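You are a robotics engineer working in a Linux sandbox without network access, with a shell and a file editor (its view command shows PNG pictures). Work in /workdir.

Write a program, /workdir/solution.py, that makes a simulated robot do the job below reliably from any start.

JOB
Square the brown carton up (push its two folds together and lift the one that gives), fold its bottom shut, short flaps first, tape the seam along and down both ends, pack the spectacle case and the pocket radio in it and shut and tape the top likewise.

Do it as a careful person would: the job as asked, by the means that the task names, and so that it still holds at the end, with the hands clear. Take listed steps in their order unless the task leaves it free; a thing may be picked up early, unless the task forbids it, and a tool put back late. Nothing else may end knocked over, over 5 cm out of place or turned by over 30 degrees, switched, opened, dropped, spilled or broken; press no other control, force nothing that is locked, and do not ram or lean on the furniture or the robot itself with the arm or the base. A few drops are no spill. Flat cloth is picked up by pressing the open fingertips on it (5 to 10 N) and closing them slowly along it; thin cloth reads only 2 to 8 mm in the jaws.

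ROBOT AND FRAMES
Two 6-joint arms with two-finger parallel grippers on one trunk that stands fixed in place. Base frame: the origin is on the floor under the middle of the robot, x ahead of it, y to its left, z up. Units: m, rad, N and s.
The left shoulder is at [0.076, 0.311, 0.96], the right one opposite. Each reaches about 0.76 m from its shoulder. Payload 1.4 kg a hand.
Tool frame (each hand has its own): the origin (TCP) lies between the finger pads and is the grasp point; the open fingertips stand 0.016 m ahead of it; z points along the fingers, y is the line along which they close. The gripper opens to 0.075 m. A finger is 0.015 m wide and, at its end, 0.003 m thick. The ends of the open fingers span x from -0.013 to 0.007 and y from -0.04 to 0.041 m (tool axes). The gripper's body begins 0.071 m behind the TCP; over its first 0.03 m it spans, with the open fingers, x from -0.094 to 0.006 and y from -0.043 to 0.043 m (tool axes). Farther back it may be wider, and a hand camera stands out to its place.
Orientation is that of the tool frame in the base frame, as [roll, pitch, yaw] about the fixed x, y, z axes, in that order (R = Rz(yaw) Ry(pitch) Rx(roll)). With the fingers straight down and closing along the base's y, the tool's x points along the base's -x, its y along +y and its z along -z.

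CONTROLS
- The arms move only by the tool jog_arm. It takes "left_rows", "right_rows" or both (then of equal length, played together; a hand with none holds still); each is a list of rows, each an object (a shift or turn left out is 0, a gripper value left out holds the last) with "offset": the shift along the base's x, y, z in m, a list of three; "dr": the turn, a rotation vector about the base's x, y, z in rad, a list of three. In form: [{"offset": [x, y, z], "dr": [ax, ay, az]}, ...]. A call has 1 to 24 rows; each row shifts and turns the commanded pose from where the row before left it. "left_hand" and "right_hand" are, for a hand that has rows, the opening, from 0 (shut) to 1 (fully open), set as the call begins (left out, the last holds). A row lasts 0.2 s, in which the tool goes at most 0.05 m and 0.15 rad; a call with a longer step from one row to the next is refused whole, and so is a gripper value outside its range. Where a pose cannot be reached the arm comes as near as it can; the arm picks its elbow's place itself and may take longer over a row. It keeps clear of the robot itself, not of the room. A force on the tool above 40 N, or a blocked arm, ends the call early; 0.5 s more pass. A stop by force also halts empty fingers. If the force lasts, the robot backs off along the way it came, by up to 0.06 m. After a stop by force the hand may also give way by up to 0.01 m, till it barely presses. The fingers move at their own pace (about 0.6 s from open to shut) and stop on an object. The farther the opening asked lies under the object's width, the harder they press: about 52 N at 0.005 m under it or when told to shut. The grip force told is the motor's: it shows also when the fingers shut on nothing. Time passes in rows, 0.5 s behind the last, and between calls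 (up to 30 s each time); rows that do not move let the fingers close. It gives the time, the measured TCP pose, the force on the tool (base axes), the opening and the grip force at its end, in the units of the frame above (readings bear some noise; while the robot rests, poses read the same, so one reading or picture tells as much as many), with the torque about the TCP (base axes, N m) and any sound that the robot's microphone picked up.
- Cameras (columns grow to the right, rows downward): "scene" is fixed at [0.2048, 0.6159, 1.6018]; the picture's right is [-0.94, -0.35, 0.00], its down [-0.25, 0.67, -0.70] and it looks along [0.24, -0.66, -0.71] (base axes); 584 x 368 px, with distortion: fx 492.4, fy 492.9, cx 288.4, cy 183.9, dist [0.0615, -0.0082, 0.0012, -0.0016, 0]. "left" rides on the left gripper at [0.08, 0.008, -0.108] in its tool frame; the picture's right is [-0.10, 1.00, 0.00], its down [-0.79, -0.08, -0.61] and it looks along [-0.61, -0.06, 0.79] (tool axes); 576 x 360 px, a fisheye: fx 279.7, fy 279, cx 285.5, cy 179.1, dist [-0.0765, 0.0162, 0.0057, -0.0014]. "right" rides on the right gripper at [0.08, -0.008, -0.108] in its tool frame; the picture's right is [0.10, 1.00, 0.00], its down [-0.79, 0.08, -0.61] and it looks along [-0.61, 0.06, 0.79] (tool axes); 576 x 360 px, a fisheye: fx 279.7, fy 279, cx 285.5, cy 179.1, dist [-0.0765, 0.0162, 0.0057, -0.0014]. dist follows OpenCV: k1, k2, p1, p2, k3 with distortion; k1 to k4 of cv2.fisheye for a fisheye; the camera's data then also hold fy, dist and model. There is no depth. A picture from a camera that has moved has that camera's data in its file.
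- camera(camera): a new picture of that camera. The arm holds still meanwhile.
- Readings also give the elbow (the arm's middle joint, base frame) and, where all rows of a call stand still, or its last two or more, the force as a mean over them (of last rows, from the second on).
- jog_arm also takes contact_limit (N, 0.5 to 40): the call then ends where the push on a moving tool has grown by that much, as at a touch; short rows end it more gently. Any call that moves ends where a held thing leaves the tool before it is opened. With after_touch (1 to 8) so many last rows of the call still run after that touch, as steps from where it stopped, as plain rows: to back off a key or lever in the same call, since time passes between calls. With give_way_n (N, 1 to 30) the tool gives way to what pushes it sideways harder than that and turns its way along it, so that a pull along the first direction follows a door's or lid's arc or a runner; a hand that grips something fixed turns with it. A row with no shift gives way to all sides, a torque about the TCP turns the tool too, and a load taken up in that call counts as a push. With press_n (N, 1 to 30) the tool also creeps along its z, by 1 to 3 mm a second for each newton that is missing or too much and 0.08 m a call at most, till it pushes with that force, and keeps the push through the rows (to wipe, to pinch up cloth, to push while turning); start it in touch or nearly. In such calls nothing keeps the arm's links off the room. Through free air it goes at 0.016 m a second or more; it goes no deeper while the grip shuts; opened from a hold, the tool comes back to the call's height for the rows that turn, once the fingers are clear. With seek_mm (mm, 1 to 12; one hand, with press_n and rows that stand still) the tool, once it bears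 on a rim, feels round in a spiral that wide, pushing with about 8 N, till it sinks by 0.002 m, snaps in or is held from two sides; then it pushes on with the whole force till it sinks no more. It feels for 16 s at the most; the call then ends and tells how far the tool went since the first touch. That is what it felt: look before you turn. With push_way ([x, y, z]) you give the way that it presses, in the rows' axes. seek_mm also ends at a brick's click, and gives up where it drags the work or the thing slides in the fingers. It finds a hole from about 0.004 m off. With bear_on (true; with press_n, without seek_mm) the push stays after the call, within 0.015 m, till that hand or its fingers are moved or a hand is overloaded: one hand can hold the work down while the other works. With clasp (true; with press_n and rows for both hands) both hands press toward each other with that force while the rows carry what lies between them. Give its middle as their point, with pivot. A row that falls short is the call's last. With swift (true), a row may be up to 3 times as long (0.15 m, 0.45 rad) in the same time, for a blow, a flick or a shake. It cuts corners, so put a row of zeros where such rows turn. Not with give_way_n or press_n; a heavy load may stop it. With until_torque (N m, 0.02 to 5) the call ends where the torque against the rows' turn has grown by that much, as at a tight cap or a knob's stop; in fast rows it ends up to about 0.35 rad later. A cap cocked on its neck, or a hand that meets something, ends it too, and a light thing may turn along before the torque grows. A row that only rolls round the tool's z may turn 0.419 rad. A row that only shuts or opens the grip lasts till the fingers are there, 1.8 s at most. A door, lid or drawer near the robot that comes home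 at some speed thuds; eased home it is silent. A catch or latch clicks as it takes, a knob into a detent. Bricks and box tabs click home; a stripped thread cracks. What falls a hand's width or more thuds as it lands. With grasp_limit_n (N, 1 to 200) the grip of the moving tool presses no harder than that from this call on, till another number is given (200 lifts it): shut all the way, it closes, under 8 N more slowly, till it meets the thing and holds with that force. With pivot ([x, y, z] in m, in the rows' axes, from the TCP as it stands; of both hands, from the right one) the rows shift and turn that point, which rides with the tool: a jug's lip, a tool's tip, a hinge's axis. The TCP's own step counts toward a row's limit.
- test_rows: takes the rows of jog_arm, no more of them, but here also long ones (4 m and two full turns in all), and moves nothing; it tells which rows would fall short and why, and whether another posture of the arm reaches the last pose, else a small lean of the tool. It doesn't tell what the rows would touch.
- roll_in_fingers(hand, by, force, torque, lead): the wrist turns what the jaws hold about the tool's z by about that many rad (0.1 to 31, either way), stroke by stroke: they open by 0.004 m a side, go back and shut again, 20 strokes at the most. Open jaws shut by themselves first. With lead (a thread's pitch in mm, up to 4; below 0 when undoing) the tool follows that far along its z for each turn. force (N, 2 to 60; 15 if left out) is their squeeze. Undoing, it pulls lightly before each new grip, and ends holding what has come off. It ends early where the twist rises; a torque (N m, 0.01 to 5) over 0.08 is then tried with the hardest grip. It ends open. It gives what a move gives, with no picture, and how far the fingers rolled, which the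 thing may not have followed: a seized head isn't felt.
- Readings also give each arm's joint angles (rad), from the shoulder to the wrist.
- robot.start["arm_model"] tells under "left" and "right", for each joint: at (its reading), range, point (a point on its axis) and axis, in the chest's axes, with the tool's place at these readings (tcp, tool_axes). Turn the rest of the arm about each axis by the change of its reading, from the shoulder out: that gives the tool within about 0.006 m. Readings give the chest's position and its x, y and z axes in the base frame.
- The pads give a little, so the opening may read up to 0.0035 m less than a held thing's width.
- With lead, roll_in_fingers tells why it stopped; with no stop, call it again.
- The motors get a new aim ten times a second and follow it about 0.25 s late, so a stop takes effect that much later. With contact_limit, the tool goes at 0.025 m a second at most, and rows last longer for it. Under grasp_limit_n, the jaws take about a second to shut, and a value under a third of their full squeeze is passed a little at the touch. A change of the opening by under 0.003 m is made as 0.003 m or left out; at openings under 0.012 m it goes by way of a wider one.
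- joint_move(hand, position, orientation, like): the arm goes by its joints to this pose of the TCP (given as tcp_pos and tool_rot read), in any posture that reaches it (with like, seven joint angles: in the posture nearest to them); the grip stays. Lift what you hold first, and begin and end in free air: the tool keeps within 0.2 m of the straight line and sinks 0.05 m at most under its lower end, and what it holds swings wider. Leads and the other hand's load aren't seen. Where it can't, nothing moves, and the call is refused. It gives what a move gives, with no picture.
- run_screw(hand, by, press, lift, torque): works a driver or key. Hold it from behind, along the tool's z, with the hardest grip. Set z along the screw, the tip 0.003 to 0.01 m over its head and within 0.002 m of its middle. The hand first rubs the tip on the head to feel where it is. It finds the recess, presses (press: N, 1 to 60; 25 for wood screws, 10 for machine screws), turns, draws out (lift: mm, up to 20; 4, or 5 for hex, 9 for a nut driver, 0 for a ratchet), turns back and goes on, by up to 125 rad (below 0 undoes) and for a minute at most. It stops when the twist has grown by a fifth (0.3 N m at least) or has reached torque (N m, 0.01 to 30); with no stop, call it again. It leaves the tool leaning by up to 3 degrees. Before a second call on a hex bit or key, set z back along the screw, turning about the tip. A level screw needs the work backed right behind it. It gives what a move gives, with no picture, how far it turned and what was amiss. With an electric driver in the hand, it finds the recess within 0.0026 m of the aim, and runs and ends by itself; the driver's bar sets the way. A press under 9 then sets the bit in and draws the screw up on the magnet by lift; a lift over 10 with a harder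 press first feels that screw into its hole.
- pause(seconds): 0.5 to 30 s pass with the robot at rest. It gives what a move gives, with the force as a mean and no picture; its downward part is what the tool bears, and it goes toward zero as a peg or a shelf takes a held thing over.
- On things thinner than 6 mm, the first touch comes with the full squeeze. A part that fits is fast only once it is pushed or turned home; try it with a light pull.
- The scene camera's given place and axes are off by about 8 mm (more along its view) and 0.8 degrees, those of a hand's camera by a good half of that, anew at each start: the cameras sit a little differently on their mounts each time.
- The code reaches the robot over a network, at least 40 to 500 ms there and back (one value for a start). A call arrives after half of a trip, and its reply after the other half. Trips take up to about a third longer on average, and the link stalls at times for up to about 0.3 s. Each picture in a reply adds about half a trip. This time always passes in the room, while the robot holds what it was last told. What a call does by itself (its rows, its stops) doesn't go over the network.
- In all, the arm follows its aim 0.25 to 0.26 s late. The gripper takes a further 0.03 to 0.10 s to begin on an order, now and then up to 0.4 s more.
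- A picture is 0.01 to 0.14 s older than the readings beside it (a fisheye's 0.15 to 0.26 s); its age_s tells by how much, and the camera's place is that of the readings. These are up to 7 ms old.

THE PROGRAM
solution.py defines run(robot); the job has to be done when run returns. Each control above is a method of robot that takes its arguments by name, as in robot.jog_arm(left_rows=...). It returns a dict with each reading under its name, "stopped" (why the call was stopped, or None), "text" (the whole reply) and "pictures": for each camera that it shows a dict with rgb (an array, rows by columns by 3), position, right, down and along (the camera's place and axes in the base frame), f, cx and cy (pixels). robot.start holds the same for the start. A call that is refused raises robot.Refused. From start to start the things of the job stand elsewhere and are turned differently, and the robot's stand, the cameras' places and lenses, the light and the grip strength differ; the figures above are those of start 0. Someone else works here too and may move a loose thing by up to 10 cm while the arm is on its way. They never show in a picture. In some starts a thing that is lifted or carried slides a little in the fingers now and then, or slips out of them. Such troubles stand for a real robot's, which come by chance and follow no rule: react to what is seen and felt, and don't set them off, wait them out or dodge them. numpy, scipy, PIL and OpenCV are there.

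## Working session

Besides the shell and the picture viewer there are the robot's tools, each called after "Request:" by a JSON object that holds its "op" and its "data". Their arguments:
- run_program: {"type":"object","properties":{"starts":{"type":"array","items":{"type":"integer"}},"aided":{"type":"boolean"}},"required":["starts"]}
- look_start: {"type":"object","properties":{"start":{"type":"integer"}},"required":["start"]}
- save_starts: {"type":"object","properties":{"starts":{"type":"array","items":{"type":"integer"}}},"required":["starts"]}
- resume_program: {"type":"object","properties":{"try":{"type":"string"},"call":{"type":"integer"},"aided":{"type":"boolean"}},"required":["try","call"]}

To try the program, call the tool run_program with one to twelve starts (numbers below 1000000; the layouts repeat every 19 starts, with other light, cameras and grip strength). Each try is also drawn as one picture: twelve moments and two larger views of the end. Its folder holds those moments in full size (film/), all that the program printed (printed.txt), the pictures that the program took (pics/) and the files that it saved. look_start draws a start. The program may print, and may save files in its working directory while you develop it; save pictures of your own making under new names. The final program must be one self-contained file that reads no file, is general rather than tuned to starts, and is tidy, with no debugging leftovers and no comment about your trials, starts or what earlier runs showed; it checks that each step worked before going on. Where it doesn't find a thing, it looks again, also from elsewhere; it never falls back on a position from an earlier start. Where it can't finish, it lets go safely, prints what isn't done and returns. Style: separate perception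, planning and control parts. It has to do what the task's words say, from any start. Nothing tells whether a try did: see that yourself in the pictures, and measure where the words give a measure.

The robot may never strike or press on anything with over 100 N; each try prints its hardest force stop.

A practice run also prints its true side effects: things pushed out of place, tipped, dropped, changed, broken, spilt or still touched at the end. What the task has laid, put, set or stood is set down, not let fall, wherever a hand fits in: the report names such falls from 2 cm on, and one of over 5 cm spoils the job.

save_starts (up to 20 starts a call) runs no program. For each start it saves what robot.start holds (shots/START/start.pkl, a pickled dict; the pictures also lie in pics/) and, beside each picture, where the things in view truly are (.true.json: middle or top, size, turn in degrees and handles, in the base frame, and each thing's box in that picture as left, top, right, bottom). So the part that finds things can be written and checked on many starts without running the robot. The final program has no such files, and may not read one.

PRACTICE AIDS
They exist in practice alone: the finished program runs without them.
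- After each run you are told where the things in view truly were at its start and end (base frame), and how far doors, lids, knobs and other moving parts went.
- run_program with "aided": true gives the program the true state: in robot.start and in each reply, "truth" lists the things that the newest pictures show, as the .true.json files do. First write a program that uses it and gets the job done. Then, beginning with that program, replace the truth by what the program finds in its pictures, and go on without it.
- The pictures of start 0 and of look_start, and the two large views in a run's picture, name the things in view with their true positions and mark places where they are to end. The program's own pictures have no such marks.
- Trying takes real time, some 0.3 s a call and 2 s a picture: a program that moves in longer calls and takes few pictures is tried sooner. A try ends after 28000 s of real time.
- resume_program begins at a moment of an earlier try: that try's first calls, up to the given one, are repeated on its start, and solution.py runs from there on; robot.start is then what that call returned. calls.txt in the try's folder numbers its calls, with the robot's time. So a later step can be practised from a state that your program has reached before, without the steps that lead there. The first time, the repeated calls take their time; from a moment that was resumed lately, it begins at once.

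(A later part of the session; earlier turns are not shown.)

```bash
cd /workdir/dev; cat src/6_control* src/8_job*
```

```text
# ======================================================================================================================
# Control
# ======================================================================================================================
class Arms:
    """Drives the soft arms. Their commands lead the aims by what the wanted force, the load and friction take."""
    MOST_BIAS = np.array([0.04, 0.04, 0.04, 0.1, 0.1, 0.1])

    def __init__(self, robot, calibration):
        self.robot, self.calibration, self.reading = robot, calibration, robot.start
        self.command = {hand: read_pose(self.reading, hand) for hand in HANDS}
        self.aim = {hand: Aim(*self.pose(hand), at=ZERO) for hand in HANDS}
        self.bias = {hand: np.zeros(6) for hand in HANDS}
        self.load = {hand: None for hand in HANDS}
        self.sounds = ''

    def pose(self, hand):
        offsets, shift = self.calibration.offsets(hand)
        tcp, axes = ARMS[hand].pose(read_joints(self.reading, hand) + offsets)
        return tcp + shift, axes

    def point(self, hand, at=TIP):
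        tcp, axes = self.pose(hand)
        return tcp + axes @ at

    def joints(self, hand):
        return ARMS[hand].solve(*self.pose(hand))[0]

    def gap(self, hand):
        return self.reading[hand + '_finger_gap']

    def shape(self, hand, gap=0.0):
        """Spheres round the hand and what it carries, in the tool frame."""
        return self.load[hand].shape() if self.load[hand] else hand_spheres(max(gap, self.gap(hand)))

    def spheres(self, hand):
        return ARMS[hand].spheres(self.joints(hand), self.shape(hand))

    def held(self, hand):
        return self.load[hand].held(*self.pose(hand))

    def call(self, control, **arguments):
        try:
            reply = getattr(self.robot, control)(**arguments)
        except self.robot.Refused as refusal:
            raise Trouble(f'the robot refused a call: {refusal}') from None
        if 'left_tcp_pos' in reply:
            self.reading = reply
        self.sounds += str(reply.get('heard', ''))
        return reply

    def wait(self, seconds):
        self.call('pause', seconds=seconds)

    def follow(self, paths, step, **options):
        """Takes the commands of the hands through their lists of poses, in rows of at most `step`."""
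        rows = {hand: [] for hand in paths}
        last = {hand: self.command[hand] for hand in paths}
        for poses in zip(*paths.values()):
            moves = [(tcp - last[hand][0], turn_between(last[hand][1], axes)) for hand, (tcp, axes) in zip(paths, poses)]
            count = int(max(max(norm(shift) / step, norm(turn) / 0.145) for shift, turn in moves)) + 1
            for hand, (shift, turn) in zip(paths, moves):
                rows[hand] += [{'offset': (shift / count).tolist(), 'dr': (turn / count).tolist()}] * count
            last = dict(zip(paths, poses))
        for first in range(0, max(map(len, rows.values())), 24):
            reply = self.call('jog_arm', **{hand + '_rows': rows[hand][first:first + 24] for hand in rows}, **options)
            if reply['stopped'] or any('out of reach' in key for key in reply):
                for hand in HANDS if reply['stopped'] else paths:
                    self.command[hand] = read_pose(self.reading, hand)
                raise Halted(reply['stopped'] or 'a pose was out of reach')
        self.command.update(last)

    def lead(self, hand, aim):
        """The command that brings the tool to an aim."""
        arm, load = ARMS[hand], self.load[hand]
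        offsets, shift = self.calibration.offsets(hand)
        q = arm.solve(*aim.moved(-shift).pose())[0]
        ahead = self.bias[hand] - offsets + arm.lead(q, aim.at, aim.force)
        if load:
            ahead = ahead + arm.lead(q, load.in_tool(load.kind.MASS_CENTRE), load.kind.WEIGHT * UP)
        return arm.pose(np.clip(q + ahead, arm.LOW + 0.01, arm.HIGH - 0.01))

    def send(self, aims, step=0.02, **options):
        """Moves each hand through its list of aims. Gives how far each is off its last aim."""
        self.aim.update({hand: path[-1] for hand, path in aims.items()})
        self.follow({hand: [self.lead(hand, aim) for aim in path] for hand, path in aims.items()}, step, **options)
        return {hand: self.point(hand, path[-1].at) - path[-1].point for hand, path in aims.items()}

    def learn(self, hand, excused=ZERO):
        """Takes most of the hand's error into its commands, but for the part that is due to what it touches."""
        wanted = ARMS[hand].solve(*self.aim[hand].moved(excused).pose())[0]
        self.bias[hand] = np.clip(self.bias[hand] + 0.7 * (wanted - self.joints(hand)), -self.MOST_BIAS, self.MOST_BIAS)

    def sweep(self, aims_at, values, step=0.02):
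        """Moves the hands through the aims that a function gives them for each of the values."""
        stations = [aims_at(value) for value in values]
        return self.send({hand: [aims[hand] for aims in stations] for hand in stations[0]}, step)

    def track(self, aims_at, values, step=0.02, feel=ZERO):
        """Sweeps and learns; in the direction `feel` the hands' places are left to what they touch."""
        errors = self.sweep(aims_at, values, step)
        for hand, error in errors.items():
            self.learn(hand, feel * (error @ feel))
        return errors

    def reach(self, aims, step=0.02, within=0.003):
        """Goes straight to one aim for each hand, in free air, and trims."""
        for _ in range(3):
            errors = self.track(lambda _: aims, range(2), step)
            if max(norm(error) for error in errors.values()) < within:
                break

    def grip(self, hand, gap, rows=5, **options):
        self.follow({hand: [self.command[hand]] * rows}, 0.01, **{hand + '_hand': gap / OPEN}, **options)

    def travel(self, hand, aim, boxes, gap=None):
        """Goes to an aim round the boxes and the other arm; the fingers go to `gap` on the way."""
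        arm, here = ARMS[hand], self.joints(hand)
        goal, margin = arm.solve(*aim.pose())
        way = route(arm, here, goal, self.shape(hand, gap or 0.0), boxes, self.spheres(OTHER[hand]))
        if margin < 0 or way is None:
            raise Trouble(f'the {hand} hand finds no way to {aim.point.round(2)}')
        path = []
        for there in way:
            tcp, axes = arm.pose(np.linspace(here, there, 11))
            rows = max(norm(np.diff(tcp, axis=0)).max() / 0.04, norm(turn_between(axes[:-1], axes[1:])).max() / 0.125)
            path += [Aim(*arm.pose(q), at=ZERO) for q in np.linspace(here, there, int(10 * rows) + 2)[1:]]
            here = there
        self.bias[hand] = np.zeros(6)
        self.send({hand: path[:-1] + [aim]}, 0.048, **({} if gap is None else {hand + '_hand': gap / OPEN}))


class Roller:
    """Runs the tape gun's roller over a carton by feel. `felt` is how far the carton has proved to be off its place."""

    def __init__(self, arms, seam):
        self.arms, self.seam, self.felt = arms, seam, ZERO

    def roll(self, *stations, feel=ZERO, step=0.01):
        """Rolls through the stations, feeling for the carton in the direction `feel`. Gives the sounds on the way."""
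        def aims_at(station):
            aim = self.seam.rolling(*station)
            return {'right': aim.moved(self.felt, aim.force)}

        self.arms.sounds = ''
        error = self.arms.track(aims_at, stations * (2 if len(stations) == 1 else 1), step, feel)['right']
        self.felt = self.felt + feel * np.clip(error @ feel, -0.008, 0.008)
        note('roll', stations[-1], error @ self.seam.carton.axes, self.felt @ self.seam.carton.axes, self.arms.sounds)
        return self.arms.sounds

    def roll_each(self, stations, **options):
        return ''.join(self.roll(station, **options) for station in stations)


class Eyes:
    """Takes the pictures and keeps the world up to date with them."""

    def __init__(self, arms, world):
        self.arms, self.world, self.calibration, self.tints = arms, world, arms.calibration, {}

    def view(self, name, picture, reading):
        joints = {hand: read_joints(reading, hand) for hand in HANDS}
        robot = np.vstack([ARMS[hand].spheres(joints[hand], hand_spheres(reading[hand + '_finger_gap'])) for hand in HANDS])
        view = View(name, picture, joints.get(name), robot, self.tints.get(name))
        self.tints[name] = view.tint
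        return self.calibration.correct(view)

    def shoot(self, names=HANDS + ('scene',)):
        self.arms.wait(0.5)
        return [self.view(name, self.arms.call('camera', camera=name)['pictures'][name], self.arms.reading)
                for name in names]

    def first_views(self):
        """New views and those from the start; the open fingers in them tell where the hands' cameras sit."""
        start = self.arms.robot.start
        views = self.shoot()
        views += [self.view(name, picture, start) for name, picture in start['pictures'].items()]
        for hand in HANDS:
            self.calibration.mount[hand] = mount_shift(hand, [view for view in views if view.name == hand])
        return [self.calibration.correct(view) for view in views]

    def survey(self, views):
        """Looks for all things anywhere on the table. Tells whether those of the job were found."""
        things = [search(views, Carton(0.48, -0.2, -90, corner=2), (0.2, 0.35, 90))[0],
                  search(views, Gun(0.48, -0.45, 0), (0.2, 0.45, 180))[0]]
        for view in views:
            if view.name in HANDS:
                align(view, things)
        sightings = self.calibration.fit(views, things, [], (14, 10, 7, 5, 3, 3))
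        self.calibration.learn(sightings[0])
        things = [sighting.thing for sighting in sightings]
        views = [self.calibration.correct(view) for view in views]
        radio = search(views, Radio(0.48, 0.15, 0), (0.2, 0.3, 90))[0]
        things += [radio, search(views, Case(radio.x, radio.y, radio.yaw), (0.2, 0.2, 90))[0]]
        sightings = self.calibration.fit(views, things, [])
        self.calibration.learn(sightings[0])
        carton, gun, radio, case = (sighting.thing for sighting in sightings)
        tray = search(views, Tray(*(radio.place + case.place)[:2] / 2, case.yaw), (0.06, 0.06, 30))[0]
        leaflet = search(views, Leaflet(0.7, -0.15, -90), (0.18, 0.3, 40))[0]
        carton = carton.at(carton.place, wrap(carton.yaw + 90, 180) - 90)
        for thing in (carton, gun.at(gun.place, wrap(gun.yaw)), radio, case, tray, leaflet):
            self.world.put(thing)
        self.world.front = front_edge(views)
        note('survey', [s.agreement for s in sightings], self.world.things, self.world.front)
        return all(sighting.agreement > 0.45 for sighting in sightings)

    def sighting(self, views, guess, screens, spread=None):
        """Fits a thing to the views, after a search within a spread if one is given."""
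        views = [self.calibration.correct(view) for view in views]
        guess = search(views, guess, spread)[0] if spread else guess
        return self.calibration.fit(views, [guess], screens, (20, 14, 9, 6, 4, 3))[0]

    def locate(self, name, views):
        """Fits a thing where it should be, else near there, in each state that it may be in. Tells if it was found."""
        guesses, screens = (self.world.things[name], *self.world.otherwise[name]), self.world.obstacles(name)
        screens += [box for hand in HANDS if self.arms.load[hand] for box in self.arms.held(hand).parts()]
        found = []
        for spread in (None, (0.12, 0.12, 35)):
            found += [self.sighting(views, guess, screens, spread) for guess in guesses]
            best = max(found, key=lambda sighting: sighting.agreement * (sighting.doubt < 0.009))
            note('locate', name, found[-len(guesses):])
            if best.agreement > 0.78:
                break
        if best.agreement < 0.55 or best.doubt >= 0.009:
            return False
        self.calibration.learn(best)
        self.world.put(best.thing)
        return True

    def locate_load(self, hand, views):
        """Finds how a thing sits in the fingers. Tells whether it was seen."""
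        reaches = (30, 20, 14, 9, 6, 4, 3)
        held, agreement, _, _ = self.calibration.fit(views, [self.arms.held(hand)], self.world.obstacles(), reaches)[0]
        tcp, axes = self.arms.pose(hand)
        note('load', agreement, (tcp - held.centre) @ held.axes - self.arms.load[hand].point, np.degrees(turn_between(held.axes.T @ axes, self.arms.load[hand].axes)))
        if agreement > 0.5:
            self.arms.load[hand] = Grasp(held.kind, (tcp - held.centre) @ held.axes, held.axes.T @ axes)
        return agreement > 0.5


# ======================================================================================================================
# The job
# ======================================================================================================================
class Job(Worker):
    """The steps of the job, made of the skills. Each step goes on from the state that the things are found in."""
    TRIES = 4

    def __init__(self, robot):
        super().__init__(robot)
        self.gun_home, self.prisings = None, 0

    def open_up(self):
        """Gets the flat carton's folds apart; each time with the fingertips held in another way."""
        for _ in range(3):
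            target = squaring_place(self.world)
            if target.apart(self.world.carton) < 0.01:
                break
            self.drag(target)
            self.check(Carton.name)
        self.prisings += 1
        self.prise(min(19 + self.prisings, 23), Squaring.PRISING_ATTITUDES[(self.prisings - 1) % 3])

    def square_up(self):
        for _ in range(6):
            corner = self.world.carton.corner
            if corner > 86:
                return
            self.open_up() if corner < 6.5 else self.erect(4)
            self.check(Carton.name)
        raise Trouble('the carton does not stay square')

    def stand_up(self, place):
        if self.world.carton.lying:
            self.upend(place(replace(self.world.carton, lying=False), self.world))
            if self.check(Carton.name).lying:
                raise Trouble('the carton does not stand')

    def move_carton(self, place):
        """Slides the carton to the place that a plan gives for it, unless it is there."""
        target = place(self.world.carton, self.world)
        for within in (0.012, 0.03, 0.03):
            if self.world.carton.apart(target) < within:
                return
            self.shift(target)
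            self.check(Carton.name)

    def fold_long_flaps(self):
        self.move_carton(taping_place)
        self.fold({'left': Stroke(FAR, -0.018, 90), 'right': Stroke(NEAR, 0.018, 90)})
        self.arms.wait(4)
        note('peek', 'held')
        self.let_go(*HANDS)
        self.world.put(self.world.carton.folded({NEAR: 50, FAR: 50}), self.world.carton.folded({NEAR: 10, FAR: 10}))
        if min(self.check(Carton.name).flaps[NEAR:]) < 36:
            raise Trouble('the long flaps do not stay folded')

    def fold_bottom(self):
        if max(self.world.carton.flaps[NEAR:]) < 20:
            self.fold(*({'left': Stroke(LEFT, side, 154), 'right': Stroke(RIGHT, side, 154)} for side in (-0.04, 0)))
            self.arms.wait(8)
            note('peek', 'held')
            self.let_go(*HANDS)
            self.world.put(self.world.carton.folded({LEFT: 90, RIGHT: 90}))
        self.fold_long_flaps()

    def fold_top(self):
        if max(self.world.carton.flaps[NEAR:]) < 20:
            self.move_carton(folding_place)
            self.fold(*({'left': Stroke(LEFT, side, 157), 'right': Stroke(RIGHT, -0.033, 106, 6)} for side in (-0.04, 0)))
            self.arms.wait(8)
            note('peek', 'held')
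            self.let_go('left')
            self.world.put(self.world.carton.folded({LEFT: 92}))
            self.crease(FAR)
            self.let_go('right')
            self.world.put(self.world.carton.folded({RIGHT: 90}))
        if self.world.carton.flaps[NEAR] < 20:
            self.crease(NEAR)
        note('peek', 'both')
        self.fold_long_flaps()

    def park_gun(self):
        """Turns the tape gun on the table so that it can be taken for taping."""
        def plan(gun):
            if self.gun_home is None:
                self.gun_home, self.world.reserved = gun, gun.hull()
            return parking_place(gun, self.world.carton, self.world)

        self.move_gun(plan)

    def seal(self):
        if not self.arms.load['right']:
            gun = self.take('right', TAPING, 200)
            self.arms.send({'right': [TAPING.on(gun, 0.1)]})
        self.tape()
        self.lay_back('right')
        self.check_tape()

    def turn_over(self):
        if not self.world.carton.lying:
            self.move_carton(tipping_place)
            self.tip_over()
            if not self.check(Carton.name).lying:
                raise Trouble('the carton does not lie on its side')

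    def clear_hands(self):
        for hand in HANDS:
            if self.arms.load[hand]:
                self.lay_back(hand)
            self.stand_by(hand, self.world.carton)

    def steps(self):
        return [('finding the things', self.survey),
                ('squaring the carton up', self.square_up),
                ('standing it bottom up', lambda: self.stand_up(folding_place)),
                ('folding the bottom shut', self.fold_bottom),
                ('laying the tape gun ready', self.park_gun),
                ('taping the bottom', self.seal),
                ('turning the carton over', self.turn_over),
                ('standing it on its bottom', lambda: self.stand_up(packing_place)),
                ('packing the spectacle case', lambda: self.pack(Case.name)),
                ('packing the pocket radio', lambda: self.pack(Radio.name)),
                ('folding the top shut', self.fold_top),
                ('taping the top', self.seal),
                ('putting the tape gun back', lambda: self.move_gun(lambda gun: self.gun_home)),
                ('taking the hands clear', self.clear_hands)]

    def persist(self, step):
        """Does a step; where it goes wrong, frees the hands, looks again and tries anew. Tells whether it got done."""
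        for attempt in range(self.TRIES):
            try:
                if attempt:
                    self.recover()
                    if Carton.name in self.world.things:
                        self.check(Carton.name)
                step()
                return True
            except Trouble as trouble:
                note('TROUBLE', trouble)
                print(f'Trouble: {trouble}.')
        return False

    def give_up(self):
        """Lets go safely and leaves the tape gun where it belongs."""
        self.persist(self.recover)
        if self.gun_home is not None:
            self.persist(lambda: self.move_gun(lambda gun: self.gun_home))
        if Carton.name in self.world.things:
            self.persist(self.clear_hands)


def run(robot):
    job = Job(robot)
    steps = job.steps()
    for number, (name, step) in enumerate(steps):
        note('STEP', name)
        if not job.persist(step):
            job.give_up()
            print('Not done: ' + '; '.join(name for name, _ in steps[number:]) + '.')
            return
    print('The carton is packed and taped.')
```

```bash
cd /workdir/dev; cat src/7_skills*
```

```text
# ======================================================================================================================
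# Skills
# ======================================================================================================================
class Worker:
    """The single things that the robot can do at this table. Each looks before it touches and checks what came of it."""

    def __init__(self, robot):
        self.world, self.arms = World(), Arms(robot, Calibration())
        self.eyes = Eyes(self.arms, self.world)
        self.holding, self.taken = {}, {}

    # ---------------------------------------------------------------------------------------------- going and looking
    def go(self, aims, gap=None, boxes=None):
        """Takes the hands to their aims, first the one whose aim is freer of the other arm."""
        def freedom(hand):
            spheres = ARMS[hand].spheres(ARMS[hand].solve(*aims[hand].pose())[0], self.arms.shape(hand))
            return room(spheres, [], self.arms.spheres(OTHER[hand]))[spheres[:, 2] > TABLE + 0.06].min()

        for hand in sorted(aims, key=freedom, reverse=True):
            self.arms.travel(hand, aims[hand], boxes or self.world.obstacles(), gap)

    def survey(self):
        unseen = [span((0.2, -0.9, 0.7), (1.2, 0.6, 0.81)), span((0.57, -0.9, 0.7), (1.2, 0.6, 1.01))]
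        views = []
        for eyes, targets in ((((0.27, 0.15, 1.15), (0.27, -0.42, 1.15)), (0.03, -0.4)),
                              (((0.33, 0.0, 1.1), (0.35, -0.6, 1.1)), (0.12, -0.55)),
                              (((0.35, 0.33, 1.1), (0.3, -0.22, 1.12)), (0.22, -0.22))):
            for hand, eye, y in zip(HANDS, eyes, targets):
                aim = viewpoint(hand, np.array([0.5, y, TABLE]), np.array(eye), unseen, self.arms.spheres(OTHER[hand]))
                self.go({hand: aim}, OPEN, unseen)
            views += self.eyes.shoot() if views else self.eyes.first_views()
            if self.eyes.survey(views):
                return
        raise Trouble('not all things of the job were found')

    def lookout(self, hand, thing, offset, boxes=()):
        """An aim from which the hand's camera sees a thing; the offset is ahead, outward and up from it."""
        eye = thing.centre + np.multiply(offset, [1, -SIDES[hand], 1])
        return viewpoint(hand, thing.centre, eye, [*self.world.obstacles(), *thing.hull(), *boxes],
                         self.arms.spheres(OTHER[hand]))

    def stand_by(self, hand, carton):
        """Takes an idle hand to where it sees the carton and leaves room round it and above it."""
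        kept_free = Box(carton.place + TABLE * UP, yawed(carton.yaw), np.array([0.17, 0.17, 0.42]))
        self.go({hand: self.lookout(hand, carton, (-0.13, 0.32, 0.22), [kept_free])})

    def inspect(self, name):
        """Finds a thing anew, with the free hands' cameras taken to one pair of good viewpoints after another."""
        thing = self.world.things[name]
        free = [hand for hand in HANDS if hand not in self.holding and not self.arms.load[hand]]
        for offset in ((-0.17, 0.2, 0.24), (-0.05, 0.24, 0.2), (-0.2, 0.13, 0.32)):
            for hand in free:
                if abs(thing.y - ARMS[hand].base[1]) < 0.65:
                    self.go({hand: self.lookout(hand, thing, offset)})
            if self.eyes.locate(name, self.eyes.shoot()):
                return
        raise Trouble(f'the {name} is not to be seen as it should be')

    def check(self, name):
        """Finds a thing anew, from where the cameras are if that will do. Gives it."""
        if not self.eyes.locate(name, self.eyes.shoot()):
            self.inspect(name)
        return self.world.things[name]

    def approach(self, name, plan, gap):
        """Takes the hands to the first aims of a plan for a thing, anew if the thing proves to be elsewhere.

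        The plan gives those aims and the rest of itself; this gives that rest.
        """
        confirmed = None
        for _ in range(5):
            thing = self.world.things[name]
            aims, rest = plan(thing)
            self.go(aims, gap)
            if self.holding or self.eyes.locate(name, self.eyes.shoot()) or thing is confirmed:
                if thing.apart(self.world.things[name]) < 0.02:
                    return rest
            else:
                self.inspect(name)
                confirmed = self.world.things[name]
        raise Trouble(f'the {name} does not stay where it is')

    def recover(self):
        """Frees the hands after something has gone wrong. A thing that is still in the fingers stays there."""
        arms, world = self.arms, self.world
        self.holding.clear()
        arms.wait(1)
        for hand in HANDS:
            grasp = arms.load[hand]
            if grasp and abs(arms.gap(hand) - grasp.kind.width) > 0.006:
                held, arms.load[hand] = arms.held(hand), None
                world.put(grasp.kind(*held.centre[:2], bearing(held.axes[:, 0])))
            arms.aim[hand], arms.bias[hand] = Aim(*arms.pose(hand), at=ZERO), np.zeros(6)
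        arms.send({hand: [arms.aim[hand]] for hand in HANDS}, 0.01)
        boxes = [box for thing in world.things.values() for box in thing.parts()]
        for hand in HANDS:
            if not arms.load[hand] and arms.gap(hand) > 0.001:
                arms.grip(hand, min(arms.gap(hand) + 0.015, OPEN), grasp_limit_n=200)
            if room(arms.spheres(hand), world.obstacles()).min() < 0.025:
                shift = way_out(hand, *arms.pose(hand), arms.shape(hand), boxes, arms.spheres(OTHER[hand]))
                arms.send({hand: [arms.aim[hand].moved(shift)]}, 0.012)

    # ---------------------------------------------------------------------------------------------------- squaring up
    def drag(self, target):
        """Slides the flat carton to a place under two fingertips."""
        def spot(hand, carton):
            return carton.place + SIDES[hand] * 0.12 * carton.along + (TABLE + 3 * CARD) * UP

        def plan(carton):
            boxes = self.world.surroundings()
            axes = {hand: attitude(hand, [spot(hand, carton) + 0.05 * UP, spot(hand, carton), spot(hand, target)],
                                   [0, 0, 1], [boxes] * 3, tilt=30)[0] for hand in HANDS}
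            return {hand: Aim(spot(hand, carton) + 0.05 * UP, axes[hand](0)) for hand in HANDS}, axes

        def aims_at(share, up=0.0, force=6.0):
            return {hand: Aim(spot(hand, carton.toward(target, share)) + up * UP, axes[hand](share), -force * UP)
                    for hand in HANDS}

        axes = self.approach(Carton.name, plan, 0.0)
        carton = self.world.carton
        self.arms.reach(aims_at(0, 0.015, 0), within=0.005)
        self.arms.sweep(aims_at, [0, 0], 0.012)
        shares = [*np.linspace(0, 1, 2 + int(carton.apart(target) / 0.03)), 1]
        for first, last in zip(shares, shares[1:]):
            self.arms.track(aims_at, np.linspace(first, last, 4)[1:], feel=UP)
        self.arms.sweep(lambda up: aims_at(1, up, 0), [0, 0.05])
        self.world.put(carton.toward(target, 1))

    def prise(self, push, attitude):
        """Pushes the flat carton's folds together till the right one lifts, and lets it sink back as far as it will."""
        def plan(carton):
            squaring = Squaring(carton, attitude)
            return {'left': squaring.backing(0, 0.018, 0.04), 'right': squaring.prising(0, 0.018, 0.04)}, None

        def beside(off, force=0.0):
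            return {'left': squaring.backing(0, off, 0, force * along - 3 * UP),
                    'right': squaring.prising(0, off, 0, -force * along - 3 * UP)}

        def pushing(corner):
            force = np.interp(corner, [12, 25, 45], [push, 11, 6])
            way = unit(squaring.left_fold + 0.08 * along - squaring.right_fold(corner))
            return {'left': squaring.backing(corner, force=force * along - 3 * UP),
                    'right': squaring.prising(corner, force=force * way)}

        def easing(corner):
            return {'left': squaring.backing(30, force=2 * along - 3 * UP),
                    'right': squaring.prising(corner, 0.004 + 0.02 * (45 - corner) / 30)}

        self.approach(Carton.name, plan, 0.0)
        squaring, along = Squaring(self.world.carton, attitude), self.world.carton.along
        self.world.put(squaring.raised(11), squaring.raised(2), squaring.raised(30))
        self.arms.reach({hand: aim.moved(0.012 * UP) for hand, aim in beside(0.018).items()})
        self.arms.sweep(beside, [0.018], 0.012)
        self.arms.sweep(lambda force: beside(0, force), [6], 0.008)
        self.arms.sweep(pushing, [2], 0.01)
        self.arms.sweep(pushing, np.linspace(2, 14, 8))
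        self.arms.sweep(pushing, np.linspace(16, 45, 14))
        self.arms.sweep(easing, np.linspace(42, 14, 8))
        self.arms.send({'left': [squaring.backing(20, 0.012, 0.002), squaring.backing(20, 0.018, 0.04)],
                        'right': [squaring.prising(14, 0.035), squaring.prising(14, 0.035, 0.04)]})

    def erect(self, seconds):
        """Raises the walls past square and holds them there, so that they spring back to square."""
        def plan(carton):
            squaring = Squaring(carton)
            return {'left': squaring.backing(carton.corner, 0.018, 0.04),
                    'right': squaring.ramping(carton.corner, 0.03, 0.01)}, None

        def raising(corner):
            push = np.interp(corner, [12, 45, 90, 110, 125], [8, 4, 3, 1, 0])
            down = np.interp(corner, [12, 30, 70, 90, 125], [0, 1, 3, 4, 5])
            return {'left': squaring.backing(corner, force=(push + 1) * along - 3 * UP),
                    'right': squaring.ramping(corner, force=-push * along - down * UP)}

        self.approach(Carton.name, plan, 0.0)
        corner, along, squaring = self.world.carton.corner, self.world.carton.along, Squaring(self.world.carton)
        self.world.put(*map(squaring.raised, (106, 80, 55, 30, 11)))
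        self.arms.reach({'left': squaring.backing(corner, 0.012, 0.012), 'right': squaring.ramping(corner, 0.02)})
        self.arms.send({'left': [squaring.backing(corner, 0.012, 0, -3 * UP)]}, 0.012)
        self.arms.sweep(raising, [corner], 0.01)
        self.arms.sweep(raising, np.linspace(corner, 106, 2 + int((106 - corner) / 4)))
        self.arms.send({'left': [squaring.backing(90, 0.012, 0.002), squaring.backing(90, 0.035, 0.035)]})
        self.go({'left': self.lookout('left', squaring.raised(135), (-0.15, 0.26, 0.24))},
                boxes=self.world.surroundings() + self.world.carton.parts())
        self.arms.send({'right': [raising(corner)['right'] for corner in np.linspace(108, 140, 11)]})
        self.arms.wait(seconds)
        self.arms.send({'right': [squaring.ramping(corner, force=-UP) for corner in np.linspace(135, 110, 6)]
                        + [squaring.ramping(110 - back, 0.0007 * back, 0.0007 * back) for back in range(4, 41, 5)]})
        self.world.put(*map(squaring.raised, (88, 60, 30, 11)))

    def feel_card(self, hand):
        if not 0.001 < self.arms.gap(hand) < 2 * CARD:
            raise Trouble('the flap is not between the fingers')

    def upend(self, target):
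        """Stands the lying carton up at a place, with its near mouth on top."""
        def plan(carton):
            upending = Upending(carton, target).choose_pinch(self.world.surroundings())
            return {'left': upending.astride(0.06)}, upending.pinch

        self.stand_by('right', min(self.world.carton, target, key=lambda carton: carton.y))
        arms, pinch = self.arms, self.approach(Carton.name, plan, Upending.GAP)
        upending = Upending(self.world.carton, target, pinch)
        arms.reach({'left': upending.astride(0.04)}, within=0.005)
        arms.send({'left': [upending.astride(0), upending.aim(0).moved(0.008 * UP, 0.4 * UP)]}, 0.012)
        arms.grip('left', 0.0, 7, grasp_limit_n=30)
        note('upend', 0, arms.gap('left'))
        self.feel_card('left')
        self.world.put(target, upending.carton, replace(target, lying=True))
        for first in np.arange(0.04, 1, 0.12):
            errors = arms.track(lambda share: {'left': upending.aim(share, force=0.7 * (share < 0.95) * UP)},
                                np.linspace(first, first + 0.12, 5)[1:])
            note('upend', first + 0.12, arms.gap('left'), errors)
        arms.grip('left', 0.03, grasp_limit_n=200)
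        arms.send({'left': [upending.aim(1, back) for back in (0.01, 0.06)]})

    # ------------------------------------------------------------------------------ moving the carton between two tips
    def clasp(self, way, outcome, stops, force, spin=ZERO):
        """Takes the carton between two fingertips on its end walls and moves them along a way.

        For a carton and a share of the move, `way` gives the point between the tips, their yaw and the carton's boxes.
        For a carton, `outcome` gives what it should be after the move.
        """
        def spot(hand, carton, share, half):
            middle, yaw, _ = way(carton, share)
            return middle + SIDES[hand] * half * heading(yaw)

        def plan(carton):
            shares, offs = (0, 0, 0.25, 0.5, 0.75, 1, 1), (0.035, 0.005, 0.005, 0.005, 0.005, 0.005, 0.035)
            scenes = [way(carton, share)[2] + self.world.surroundings() for share in shares]
            points = {hand: [spot(hand, carton, share, END + off) for share, off in zip(shares, offs)] for hand in HANDS}
            axes = {hand: attitude(hand, points[hand], shares, scenes, spin=spin)[0] for hand in HANDS}
            return {hand: Aim(points[hand][0], axes[hand](0)) for hand in HANDS}, axes

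        def aims_at(share, off=0.0):
            along = heading(way(carton, share)[1])
            return {hand: Aim(spot(hand, carton, share, half + off), axes[hand](share), -side * force * along * (off == 0),
                              tip_toward(axes[hand](share), -side * along)) for hand, side in SIDES.items()}

        axes = self.approach(Carton.name, plan, 0.0)
        carton, half, reached = self.world.carton, END, 0
        self.world.put(outcome(carton), carton)
        self.arms.reach(aims_at(0, 0.02), within=0.01)
        self.arms.reach(aims_at(0, 0.007), within=0.004)
        for share in [0, 0, *stops]:
            errors = self.arms.sweep(aims_at, np.linspace(reached, share, 4)[1:])
            along, reached = heading(way(carton, share)[1]), share
            wider = (errors['right'] - errors['left']) @ along / 2
            half += wider
            note('clasp', share, half, errors['left'], errors['right'])
            if abs(half - END) > 0.012:
                raise Trouble('the carton is not between the fingertips')
            for hand, side in SIDES.items():
                self.arms.learn(hand, side * wider * along)
        self.arms.sweep(lambda off: aims_at(1, off), [1e-4, 0.015, 0.035])

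    def shift(self, target):
        """Slides the standing carton to another place."""
        def way(carton, share):
            there = carton.toward(target, share)
            return there.centre - (0.0 if carton.shut else 0.015) * UP, there.yaw, there.hull()

        stops = np.linspace(0, 1, 2 + int(self.world.carton.apart(target) / 0.025))
        self.clasp(way, lambda carton: carton.toward(target, 1), [*stops[1:], 1], 7.0 if self.world.carton.shut else 5.0)

    def tip_over(self):
        """Turns the standing carton away from the robot till it lies on a long wall.

        The hands turn with it, and keep its lower edge just off the table even if it trails them.
        """
        def way(carton, share):
            tilt = 90 * share
            axes = carton.axes @ about(0, -np.radians(tilt))
            rise = max(SIDE * sin(t) + carton.depth * cos(t) for t in (tilt, tilt * share ** 0.6)) + 0.008 * sin(2 * tilt)
            middle = carton.place + 0.04 * share * carton.across + (TABLE + rise) * UP
            return middle - 0.025 * axes[:, 1], carton.yaw, [Box(middle, axes, np.array([END, SIDE, carton.depth]))]

        def outcome(carton):
            return Carton(*(carton.place + 0.04 * carton.across)[:2], carton.yaw, shut=True)

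        self.clasp(way, outcome, [0.06, *np.linspace(0, 1, 9)[1:], 1], 12.0, -np.pi / 2 * self.world.carton.along)

    # -------------------------------------------------------------------------------------------------------- folding
    def fold(self, *choices):
        """Of several choices of strokes for the hands, makes the easiest; the fingertips stay on the flaps."""
        def plan(carton):
            others = {OTHER[hand]: self.arms.spheres(hand) for hand in self.holding}
            strokes, axes = easiest_strokes(carton, choices, self.world.surroundings(), others)
            return {hand: Aim(strokes[hand].touch(carton, 0, 0.025)[0], axes[hand](0)) for hand in strokes}, (strokes, axes)

        def aim(hand, bend, off=0.0):
            point, normal = strokes[hand].touch(carton, bend, off)
            turn = axes[hand](bend / full_bend(carton, {hand: strokes[hand]}))
            return Aim(point, turn, strokes[hand].force(carton, bend) * (off == 0), tip_toward(turn, -normal))

        strokes, axes = self.approach(Carton.name, plan, 0.0)
        carton = self.world.carton
        full = full_bend(carton, strokes)
        self.arms.reach({hand: aim(hand, 0, 0.012) for hand in strokes}, within=0.004)
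        bends = [0, *np.linspace(0, full, 2 + int(full / 11)), full + 2]
        for first, last in zip(bends, bends[1:]):
            errors = self.arms.sweep(lambda bend: {hand: aim(hand, bend) for hand in strokes}, np.linspace(first, last, 4)[1:])
            for hand, stroke in strokes.items():
                self.arms.learn(hand, errors[hand] * UP * stroke.holds(carton, last))
                reached = min(last, full_bend(carton, {hand: stroke}))
                back = [aim(hand, bend, 0.001).moved(0.012 * UP) for bend in np.linspace(reached, reached / 3, 10)]
                self.holding[hand] = back + [back[-1].moved((carton.centre[2] + 0.142 - back[-1].point[2]) * UP)]
            lag = max(errors[hand] @ stroke.touch(carton, last)[1] for hand, stroke in strokes.items())
            note('fold', last, lag * 1000, *errors.values(), *(self.arms.reading[hand + '_force'] for hand in strokes))
            if lag > 0.015:
                raise Trouble('a flap does not fold')
        self.world.put(carton.folded({stroke.wall: stroke.angle for stroke in strokes.values()}))

    def crease(self, wall):
        """Bends a long flap in so far that it stays over the short flaps' edges."""
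        def plan(carton):
            creasing = Creasing(carton, wall).choose_slant(self.world.surroundings(), self.arms.spheres('right'))
            return {'left': creasing.aim(carton.flaps[wall], 0.06)}, creasing.slant

        arms, slant = self.arms, self.approach(Carton.name, plan, Creasing.GAP)
        creasing, start = Creasing(self.world.carton, wall, slant), self.world.carton.flaps[wall]
        arms.reach({'left': creasing.aim(start, 0.045)}, within=0.004)
        arms.reach({'left': creasing.aim(start)}, 0.012, 0.004)
        arms.grip('left', 0.0, 7, grasp_limit_n=40)
        note('crease', 0, arms.gap('left'))
        self.feel_card('left')
        angles = np.linspace(start, Creasing.DEEPEST, 7)
        for first, last in zip(angles, [*angles[1:], angles[-1]]):
            errors = arms.track(lambda angle: {'left': creasing.aim(angle, force=-3 * cos(angle) * UP)},
                                np.linspace(first, last, 4)[1:])
            lag = np.degrees(norm(turn_between(arms.pose('left')[1], creasing.aim(last).axes)))
            note('crease', last, arms.gap('left'), errors, lag, arms.reading['left_force'])
        arms.wait(4)
        note('peek', 'creased')
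        arms.sweep(lambda angle: {'left': creasing.aim(angle)}, np.linspace(Creasing.DEEPEST, Creasing.RESTING, 6))
        arms.grip('left', 0.02, grasp_limit_n=200)
        arms.send({'left': [creasing.aim(Creasing.RESTING, back) for back in (0.01, 0.06)]})
        self.world.put(self.world.carton.folded({wall: Creasing.RESTING}))

    def let_go(self, *hands):
        """Takes the hands off what they hold, back the way they came."""
        self.arms.send({hand: self.holding.pop(hand) for hand in hands})

    # ------------------------------------------------------------------------------------------- taking and laying down
    def take(self, hand, grasp, squeeze):
        """Grips a thing and lifts it a little."""
        kind = grasp.kind
        self.approach(kind.name, lambda thing: ({hand: grasp.on(thing, 0.08)}, None), min(kind.width + 0.035, OPEN))
        thing = self.world.things[kind.name]
        self.arms.reach({hand: grasp.on(thing, 0.04)})
        self.arms.reach({hand: grasp.on(thing)}, 0.012, 0.004)
        self.arms.grip(hand, 0.0, 8, grasp_limit_n=squeeze)
        note('gap', self.arms.gap(hand))
        if abs(self.arms.gap(hand) - kind.width) > 0.006:
            raise Trouble(f'the {kind.name} is not in the fingers as it should be')
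        self.arms.load[hand], self.taken[hand] = grasp, thing
        del self.world.things[kind.name]
        self.arms.track(lambda up: {hand: grasp.on(thing, up)}, [0, 0.015, 0.03], 0.01)
        return thing

    def lay(self, hand, thing):
        """Lowers the thing in the hand on to its place from a little above that, and opens the fingers."""
        grasp = self.arms.load[hand]
        self.arms.reach({hand: grasp.on(thing, 0.015)}, 0.012, 0.004)
        self.arms.send({hand: [grasp.on(thing), grasp.on(thing, 0, -thing.WEIGHT * UP)]}, 0.005)
        self.arms.load[hand] = None
        self.arms.send({hand: [grasp.on(thing, -0.002)]}, 0.005)
        self.arms.grip(hand, thing.width + (0.03 if isinstance(thing, Gun) else 0.01))
        self.world.put(thing)
        self.arms.send({hand: [grasp.on(thing, 0.01), grasp.on(thing, 0.08)]}, 0.015)

    def lay_back(self, hand):
        """Lays the thing in the hand down where it was taken."""
        self.go({hand: self.arms.load[hand].on(self.taken[hand], 0.1)})
        self.lay(hand, self.taken[hand])

    def move_gun(self, plan):
        """Carries the tape gun low over the table to the place that a plan gives for it."""
        if self.arms.load['right']:
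            self.lay_back('right')
        gun = self.take('right', CARRYING, 200)
        target = plan(gun)
        self.arms.track(lambda share: {'right': CARRYING.on(gun.toward(target, share), 0.03)}, np.linspace(0, 1, 9))
        self.lay('right', target)
        if self.check(Gun.name).apart(target) > 0.03:
            raise Trouble('the tape gun does not lie where it should')

    def pack(self, name):
        if self.arms.load['left']:
            self.lay_back('left')
        self.stand_by('right', self.world.carton)
        packing = packing_for(self.world.things[name], self.world)
        grasp = packing.grasp
        item = self.take('left', grasp, 25)
        self.arms.send({'left': [grasp.on(item, 0.08)]})
        self.approach(Carton.name, lambda carton: ({'left': grasp.on(packing.way(carton)[0])}, None), None)
        over, within, there = packing.way(self.world.carton)
        for aim in (grasp.on(over), grasp.on(within), grasp.on(there, 0.055)):
            self.arms.reach({'left': aim}, within=0.004)
        self.lay('left', there)
        self.arms.send({'left': [grasp.on(within), grasp.on(over)]})
        del self.world.things[name]

    # --------------------------------------------------------------------------------------------------------- taping
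    def sight_gun(self):
        """Holds the tape gun beyond the carton's right end and looks how it sits in the fingers."""
        carton = self.world.carton
        self.go({'right': Seam(carton, self.arms.load['right']).rolling(0.19, 0.05, 80)})
        for back, aside, up in ((0.08, 0.0, 0.2), (0.05, -0.08, 0.16), (0.12, 0.05, 0.25)):
            eye = carton.top - back * carton.along + aside * carton.across + up * UP
            target = carton.top + 0.17 * carton.along + 0.1 * UP
            self.go({'left': viewpoint('left', target, eye, self.world.obstacles(), self.arms.spheres('right'))}, OPEN)
            if self.eyes.locate_load('right', self.eyes.shoot(('left', 'scene'))):
                return
        raise Trouble('the tape gun is not to be seen in the fingers')

    def press_shut(self):
        """Presses both long flaps down with the left hand's open fingers, and keeps them there."""
        self.approach(Carton.name, lambda carton: ({'left': Seam(carton).pressing(0.075)}, None), 0.05)
        arms, carton, seam = self.arms, self.world.carton, Seam(self.world.carton)
        arms.reach({'left': seam.pressing(0.055)})
        for up, force in ((0.04, 1), (0.025, 5), (0.007, 8)):
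            arms.send({'left': [seam.pressing(up, -force * UP)] * 2}, 0.01)
        error = arms.send({'left': [seam.pressing(0.003, 1.5 * seam.along - 11 * UP)]})['left']
        note('pressing', error @ seam.carton.axes)
        self.holding['left'] = [seam.pressing(0, -4 * UP), seam.pressing(0.02), seam.pressing(0.03).moved(-0.04 * seam.along)]
        self.world.put(carton.folded(dict.fromkeys(range(4), 90)), carton)
        if abs(error[2]) > 0.012:
            raise Trouble('the long flaps do not shut')

    def start_tape(self, roller):
        """Sticks the tape low on the right end wall, and draws it up and over the edge."""
        along, wall, over, low = roller.seam.along, Seam.WALL, Seam.OVER, Seam.LOW
        roller.roll((0.18, 0.03, 80), (0.17, -0.02, 80), step=0.02)
        for push in (4.5, 5.5, 6.5):
            roller.roll_each([(place, low, 80) for place in (0.155, 0.145, 0.135)], step=0.02)
            sounds = roller.roll_each([(wall, low, 80, -force) for force in (2, 3.5, push)], feel=along, step=0.007)
            sounds += roller.roll_each([(wall, up, 80, -push, 1) for up in (-0.035, -0.022)], feel=along)
            if 'rip' in sounds and 'snap' not in sounds:
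                break
            roller.roll((wall, -0.022, 80), (0.155, -0.022, 80))
        else:
            raise Trouble('the tape does not stick')
        sounds = roller.roll((wall, -0.01, 80, -4.5, 1), feel=along)
        sounds += roller.roll((wall, -0.005, 80, -2, 1), (wall, 0.004, 80, -1, 1), (0.119, over, 80, -1, 0),
                              (0.105, over, 80, -1, -2), (0.1, over, 80, -1, -4), feel=UP)
        return sounds + roller.roll_each([(place, over, 79, -1, -6) for place in (0.085, 0.07)], feel=UP)

    def run_tape(self, roller):
        """Draws the tape along the seam and down the left end wall; the left hand makes way and holds from the side."""
        seam, wall, over = roller.seam, Seam.WALL, Seam.OVER
        steadying = Seam(self.world.carton, seam.grasp).steadying(self.world.surroundings())
        self.let_go('left')
        self.go({'left': steadying.moved(0.06 * seam.carton.across + 0.02 * UP)}, 0.0)
        dips = ((0.06, 70), (0.045, 61), (0.03, 52), (0.005, 45), (-0.02, 40), (-0.045, 37), (-0.07, 35))
        sounds = roller.roll_each([(place, over, dip, -1, -7) for place, dip in dips], feel=UP)
        self.arms.reach({'left': steadying.moved(0.02 * UP)}, within=0.01)
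        self.arms.send({'left': [steadying.moved(ZERO, -force * UP) for force in (2, 10)]}, 0.01)
        self.holding['left'] = [steadying, steadying.moved(0.03 * UP)]
        sounds += roller.roll_each([(-0.09, over, 33, -1, -5), (-0.105, over, 31, -1, -5)], feel=UP)
        sounds += roller.roll((-0.11, over, 30, -1, -2), (-0.12, 0.011, 30, -1, -1), (-0.128, 0.002, 29, 0, -1),
                              (-0.127, -0.008, 28, 1, -1))
        pushes = ((-0.01, 3), (-0.02, 4.5), (-0.033, 4.5))
        return sounds + roller.roll_each([(-wall, up, 28, push, -1) for up, push in pushes], feel=seam.along)

    def cut_tape(self, roller):
        """Tilts the tape gun on the left end wall till its blade cuts the tape, and takes both hands off."""
        wall, low = Seam.WALL, Seam.LOW
        stations = [(low, 28, 4.5), *((low, dip, 3.5) for dip in (36, 44, 52, 58)), (low + 0.012, 60, 2), (-0.02, 62, 1)]
        for up, dip, push in stations:
            cut = 'snap' in roller.roll((-wall, up, dip, push, -1), feel=roller.seam.along)
            if cut:
                break
        sounds = roller.roll((-wall, up, dip), (-0.15, -0.04, 56), (-0.16, 0.0, 56), (-0.16, 0.05, 56))
        self.let_go('left')
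        if not cut and 'snap' not in sounds:
            raise Trouble('the tape is not cut')

    def tape(self):
        """Draws tape from the gun in the right hand up the carton's right end, along its seam and down its left end."""
        self.sight_gun()
        self.press_shut()
        roller = Roller(self.arms, Seam(self.world.carton, self.arms.load['right']))
        sounds = self.start_tape(roller) + self.run_tape(roller)
        self.cut_tape(roller)
        if 'snap' in sounds:
            raise Trouble('the tape has parted on the way')

    def check_tape(self):
        """Looks whether the flaps stay shut and tape covers the whole seam."""
        for offset in ((-0.17, 0.2, 0.24), (-0.08, 0.14, 0.3)):
            for hand in HANDS:
                self.go({hand: self.lookout(hand, self.world.carton, offset)})
            views = self.eyes.shoot()
            if self.eyes.locate(Carton.name, views):
                seen, taped = taped_spots([self.eyes.calibration.correct(view) for view in views], self.world.carton)
                note('taped', ''.join('T' if t else 'x' if s else '.' for s, t in zip(seen, taped)))
                if min(self.world.carton.flaps[NEAR:]) > 75 and taped.sum() >= max(seen.sum() - 1, 8):
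                    return
        raise Trouble('the seam is not seen to be taped')
```

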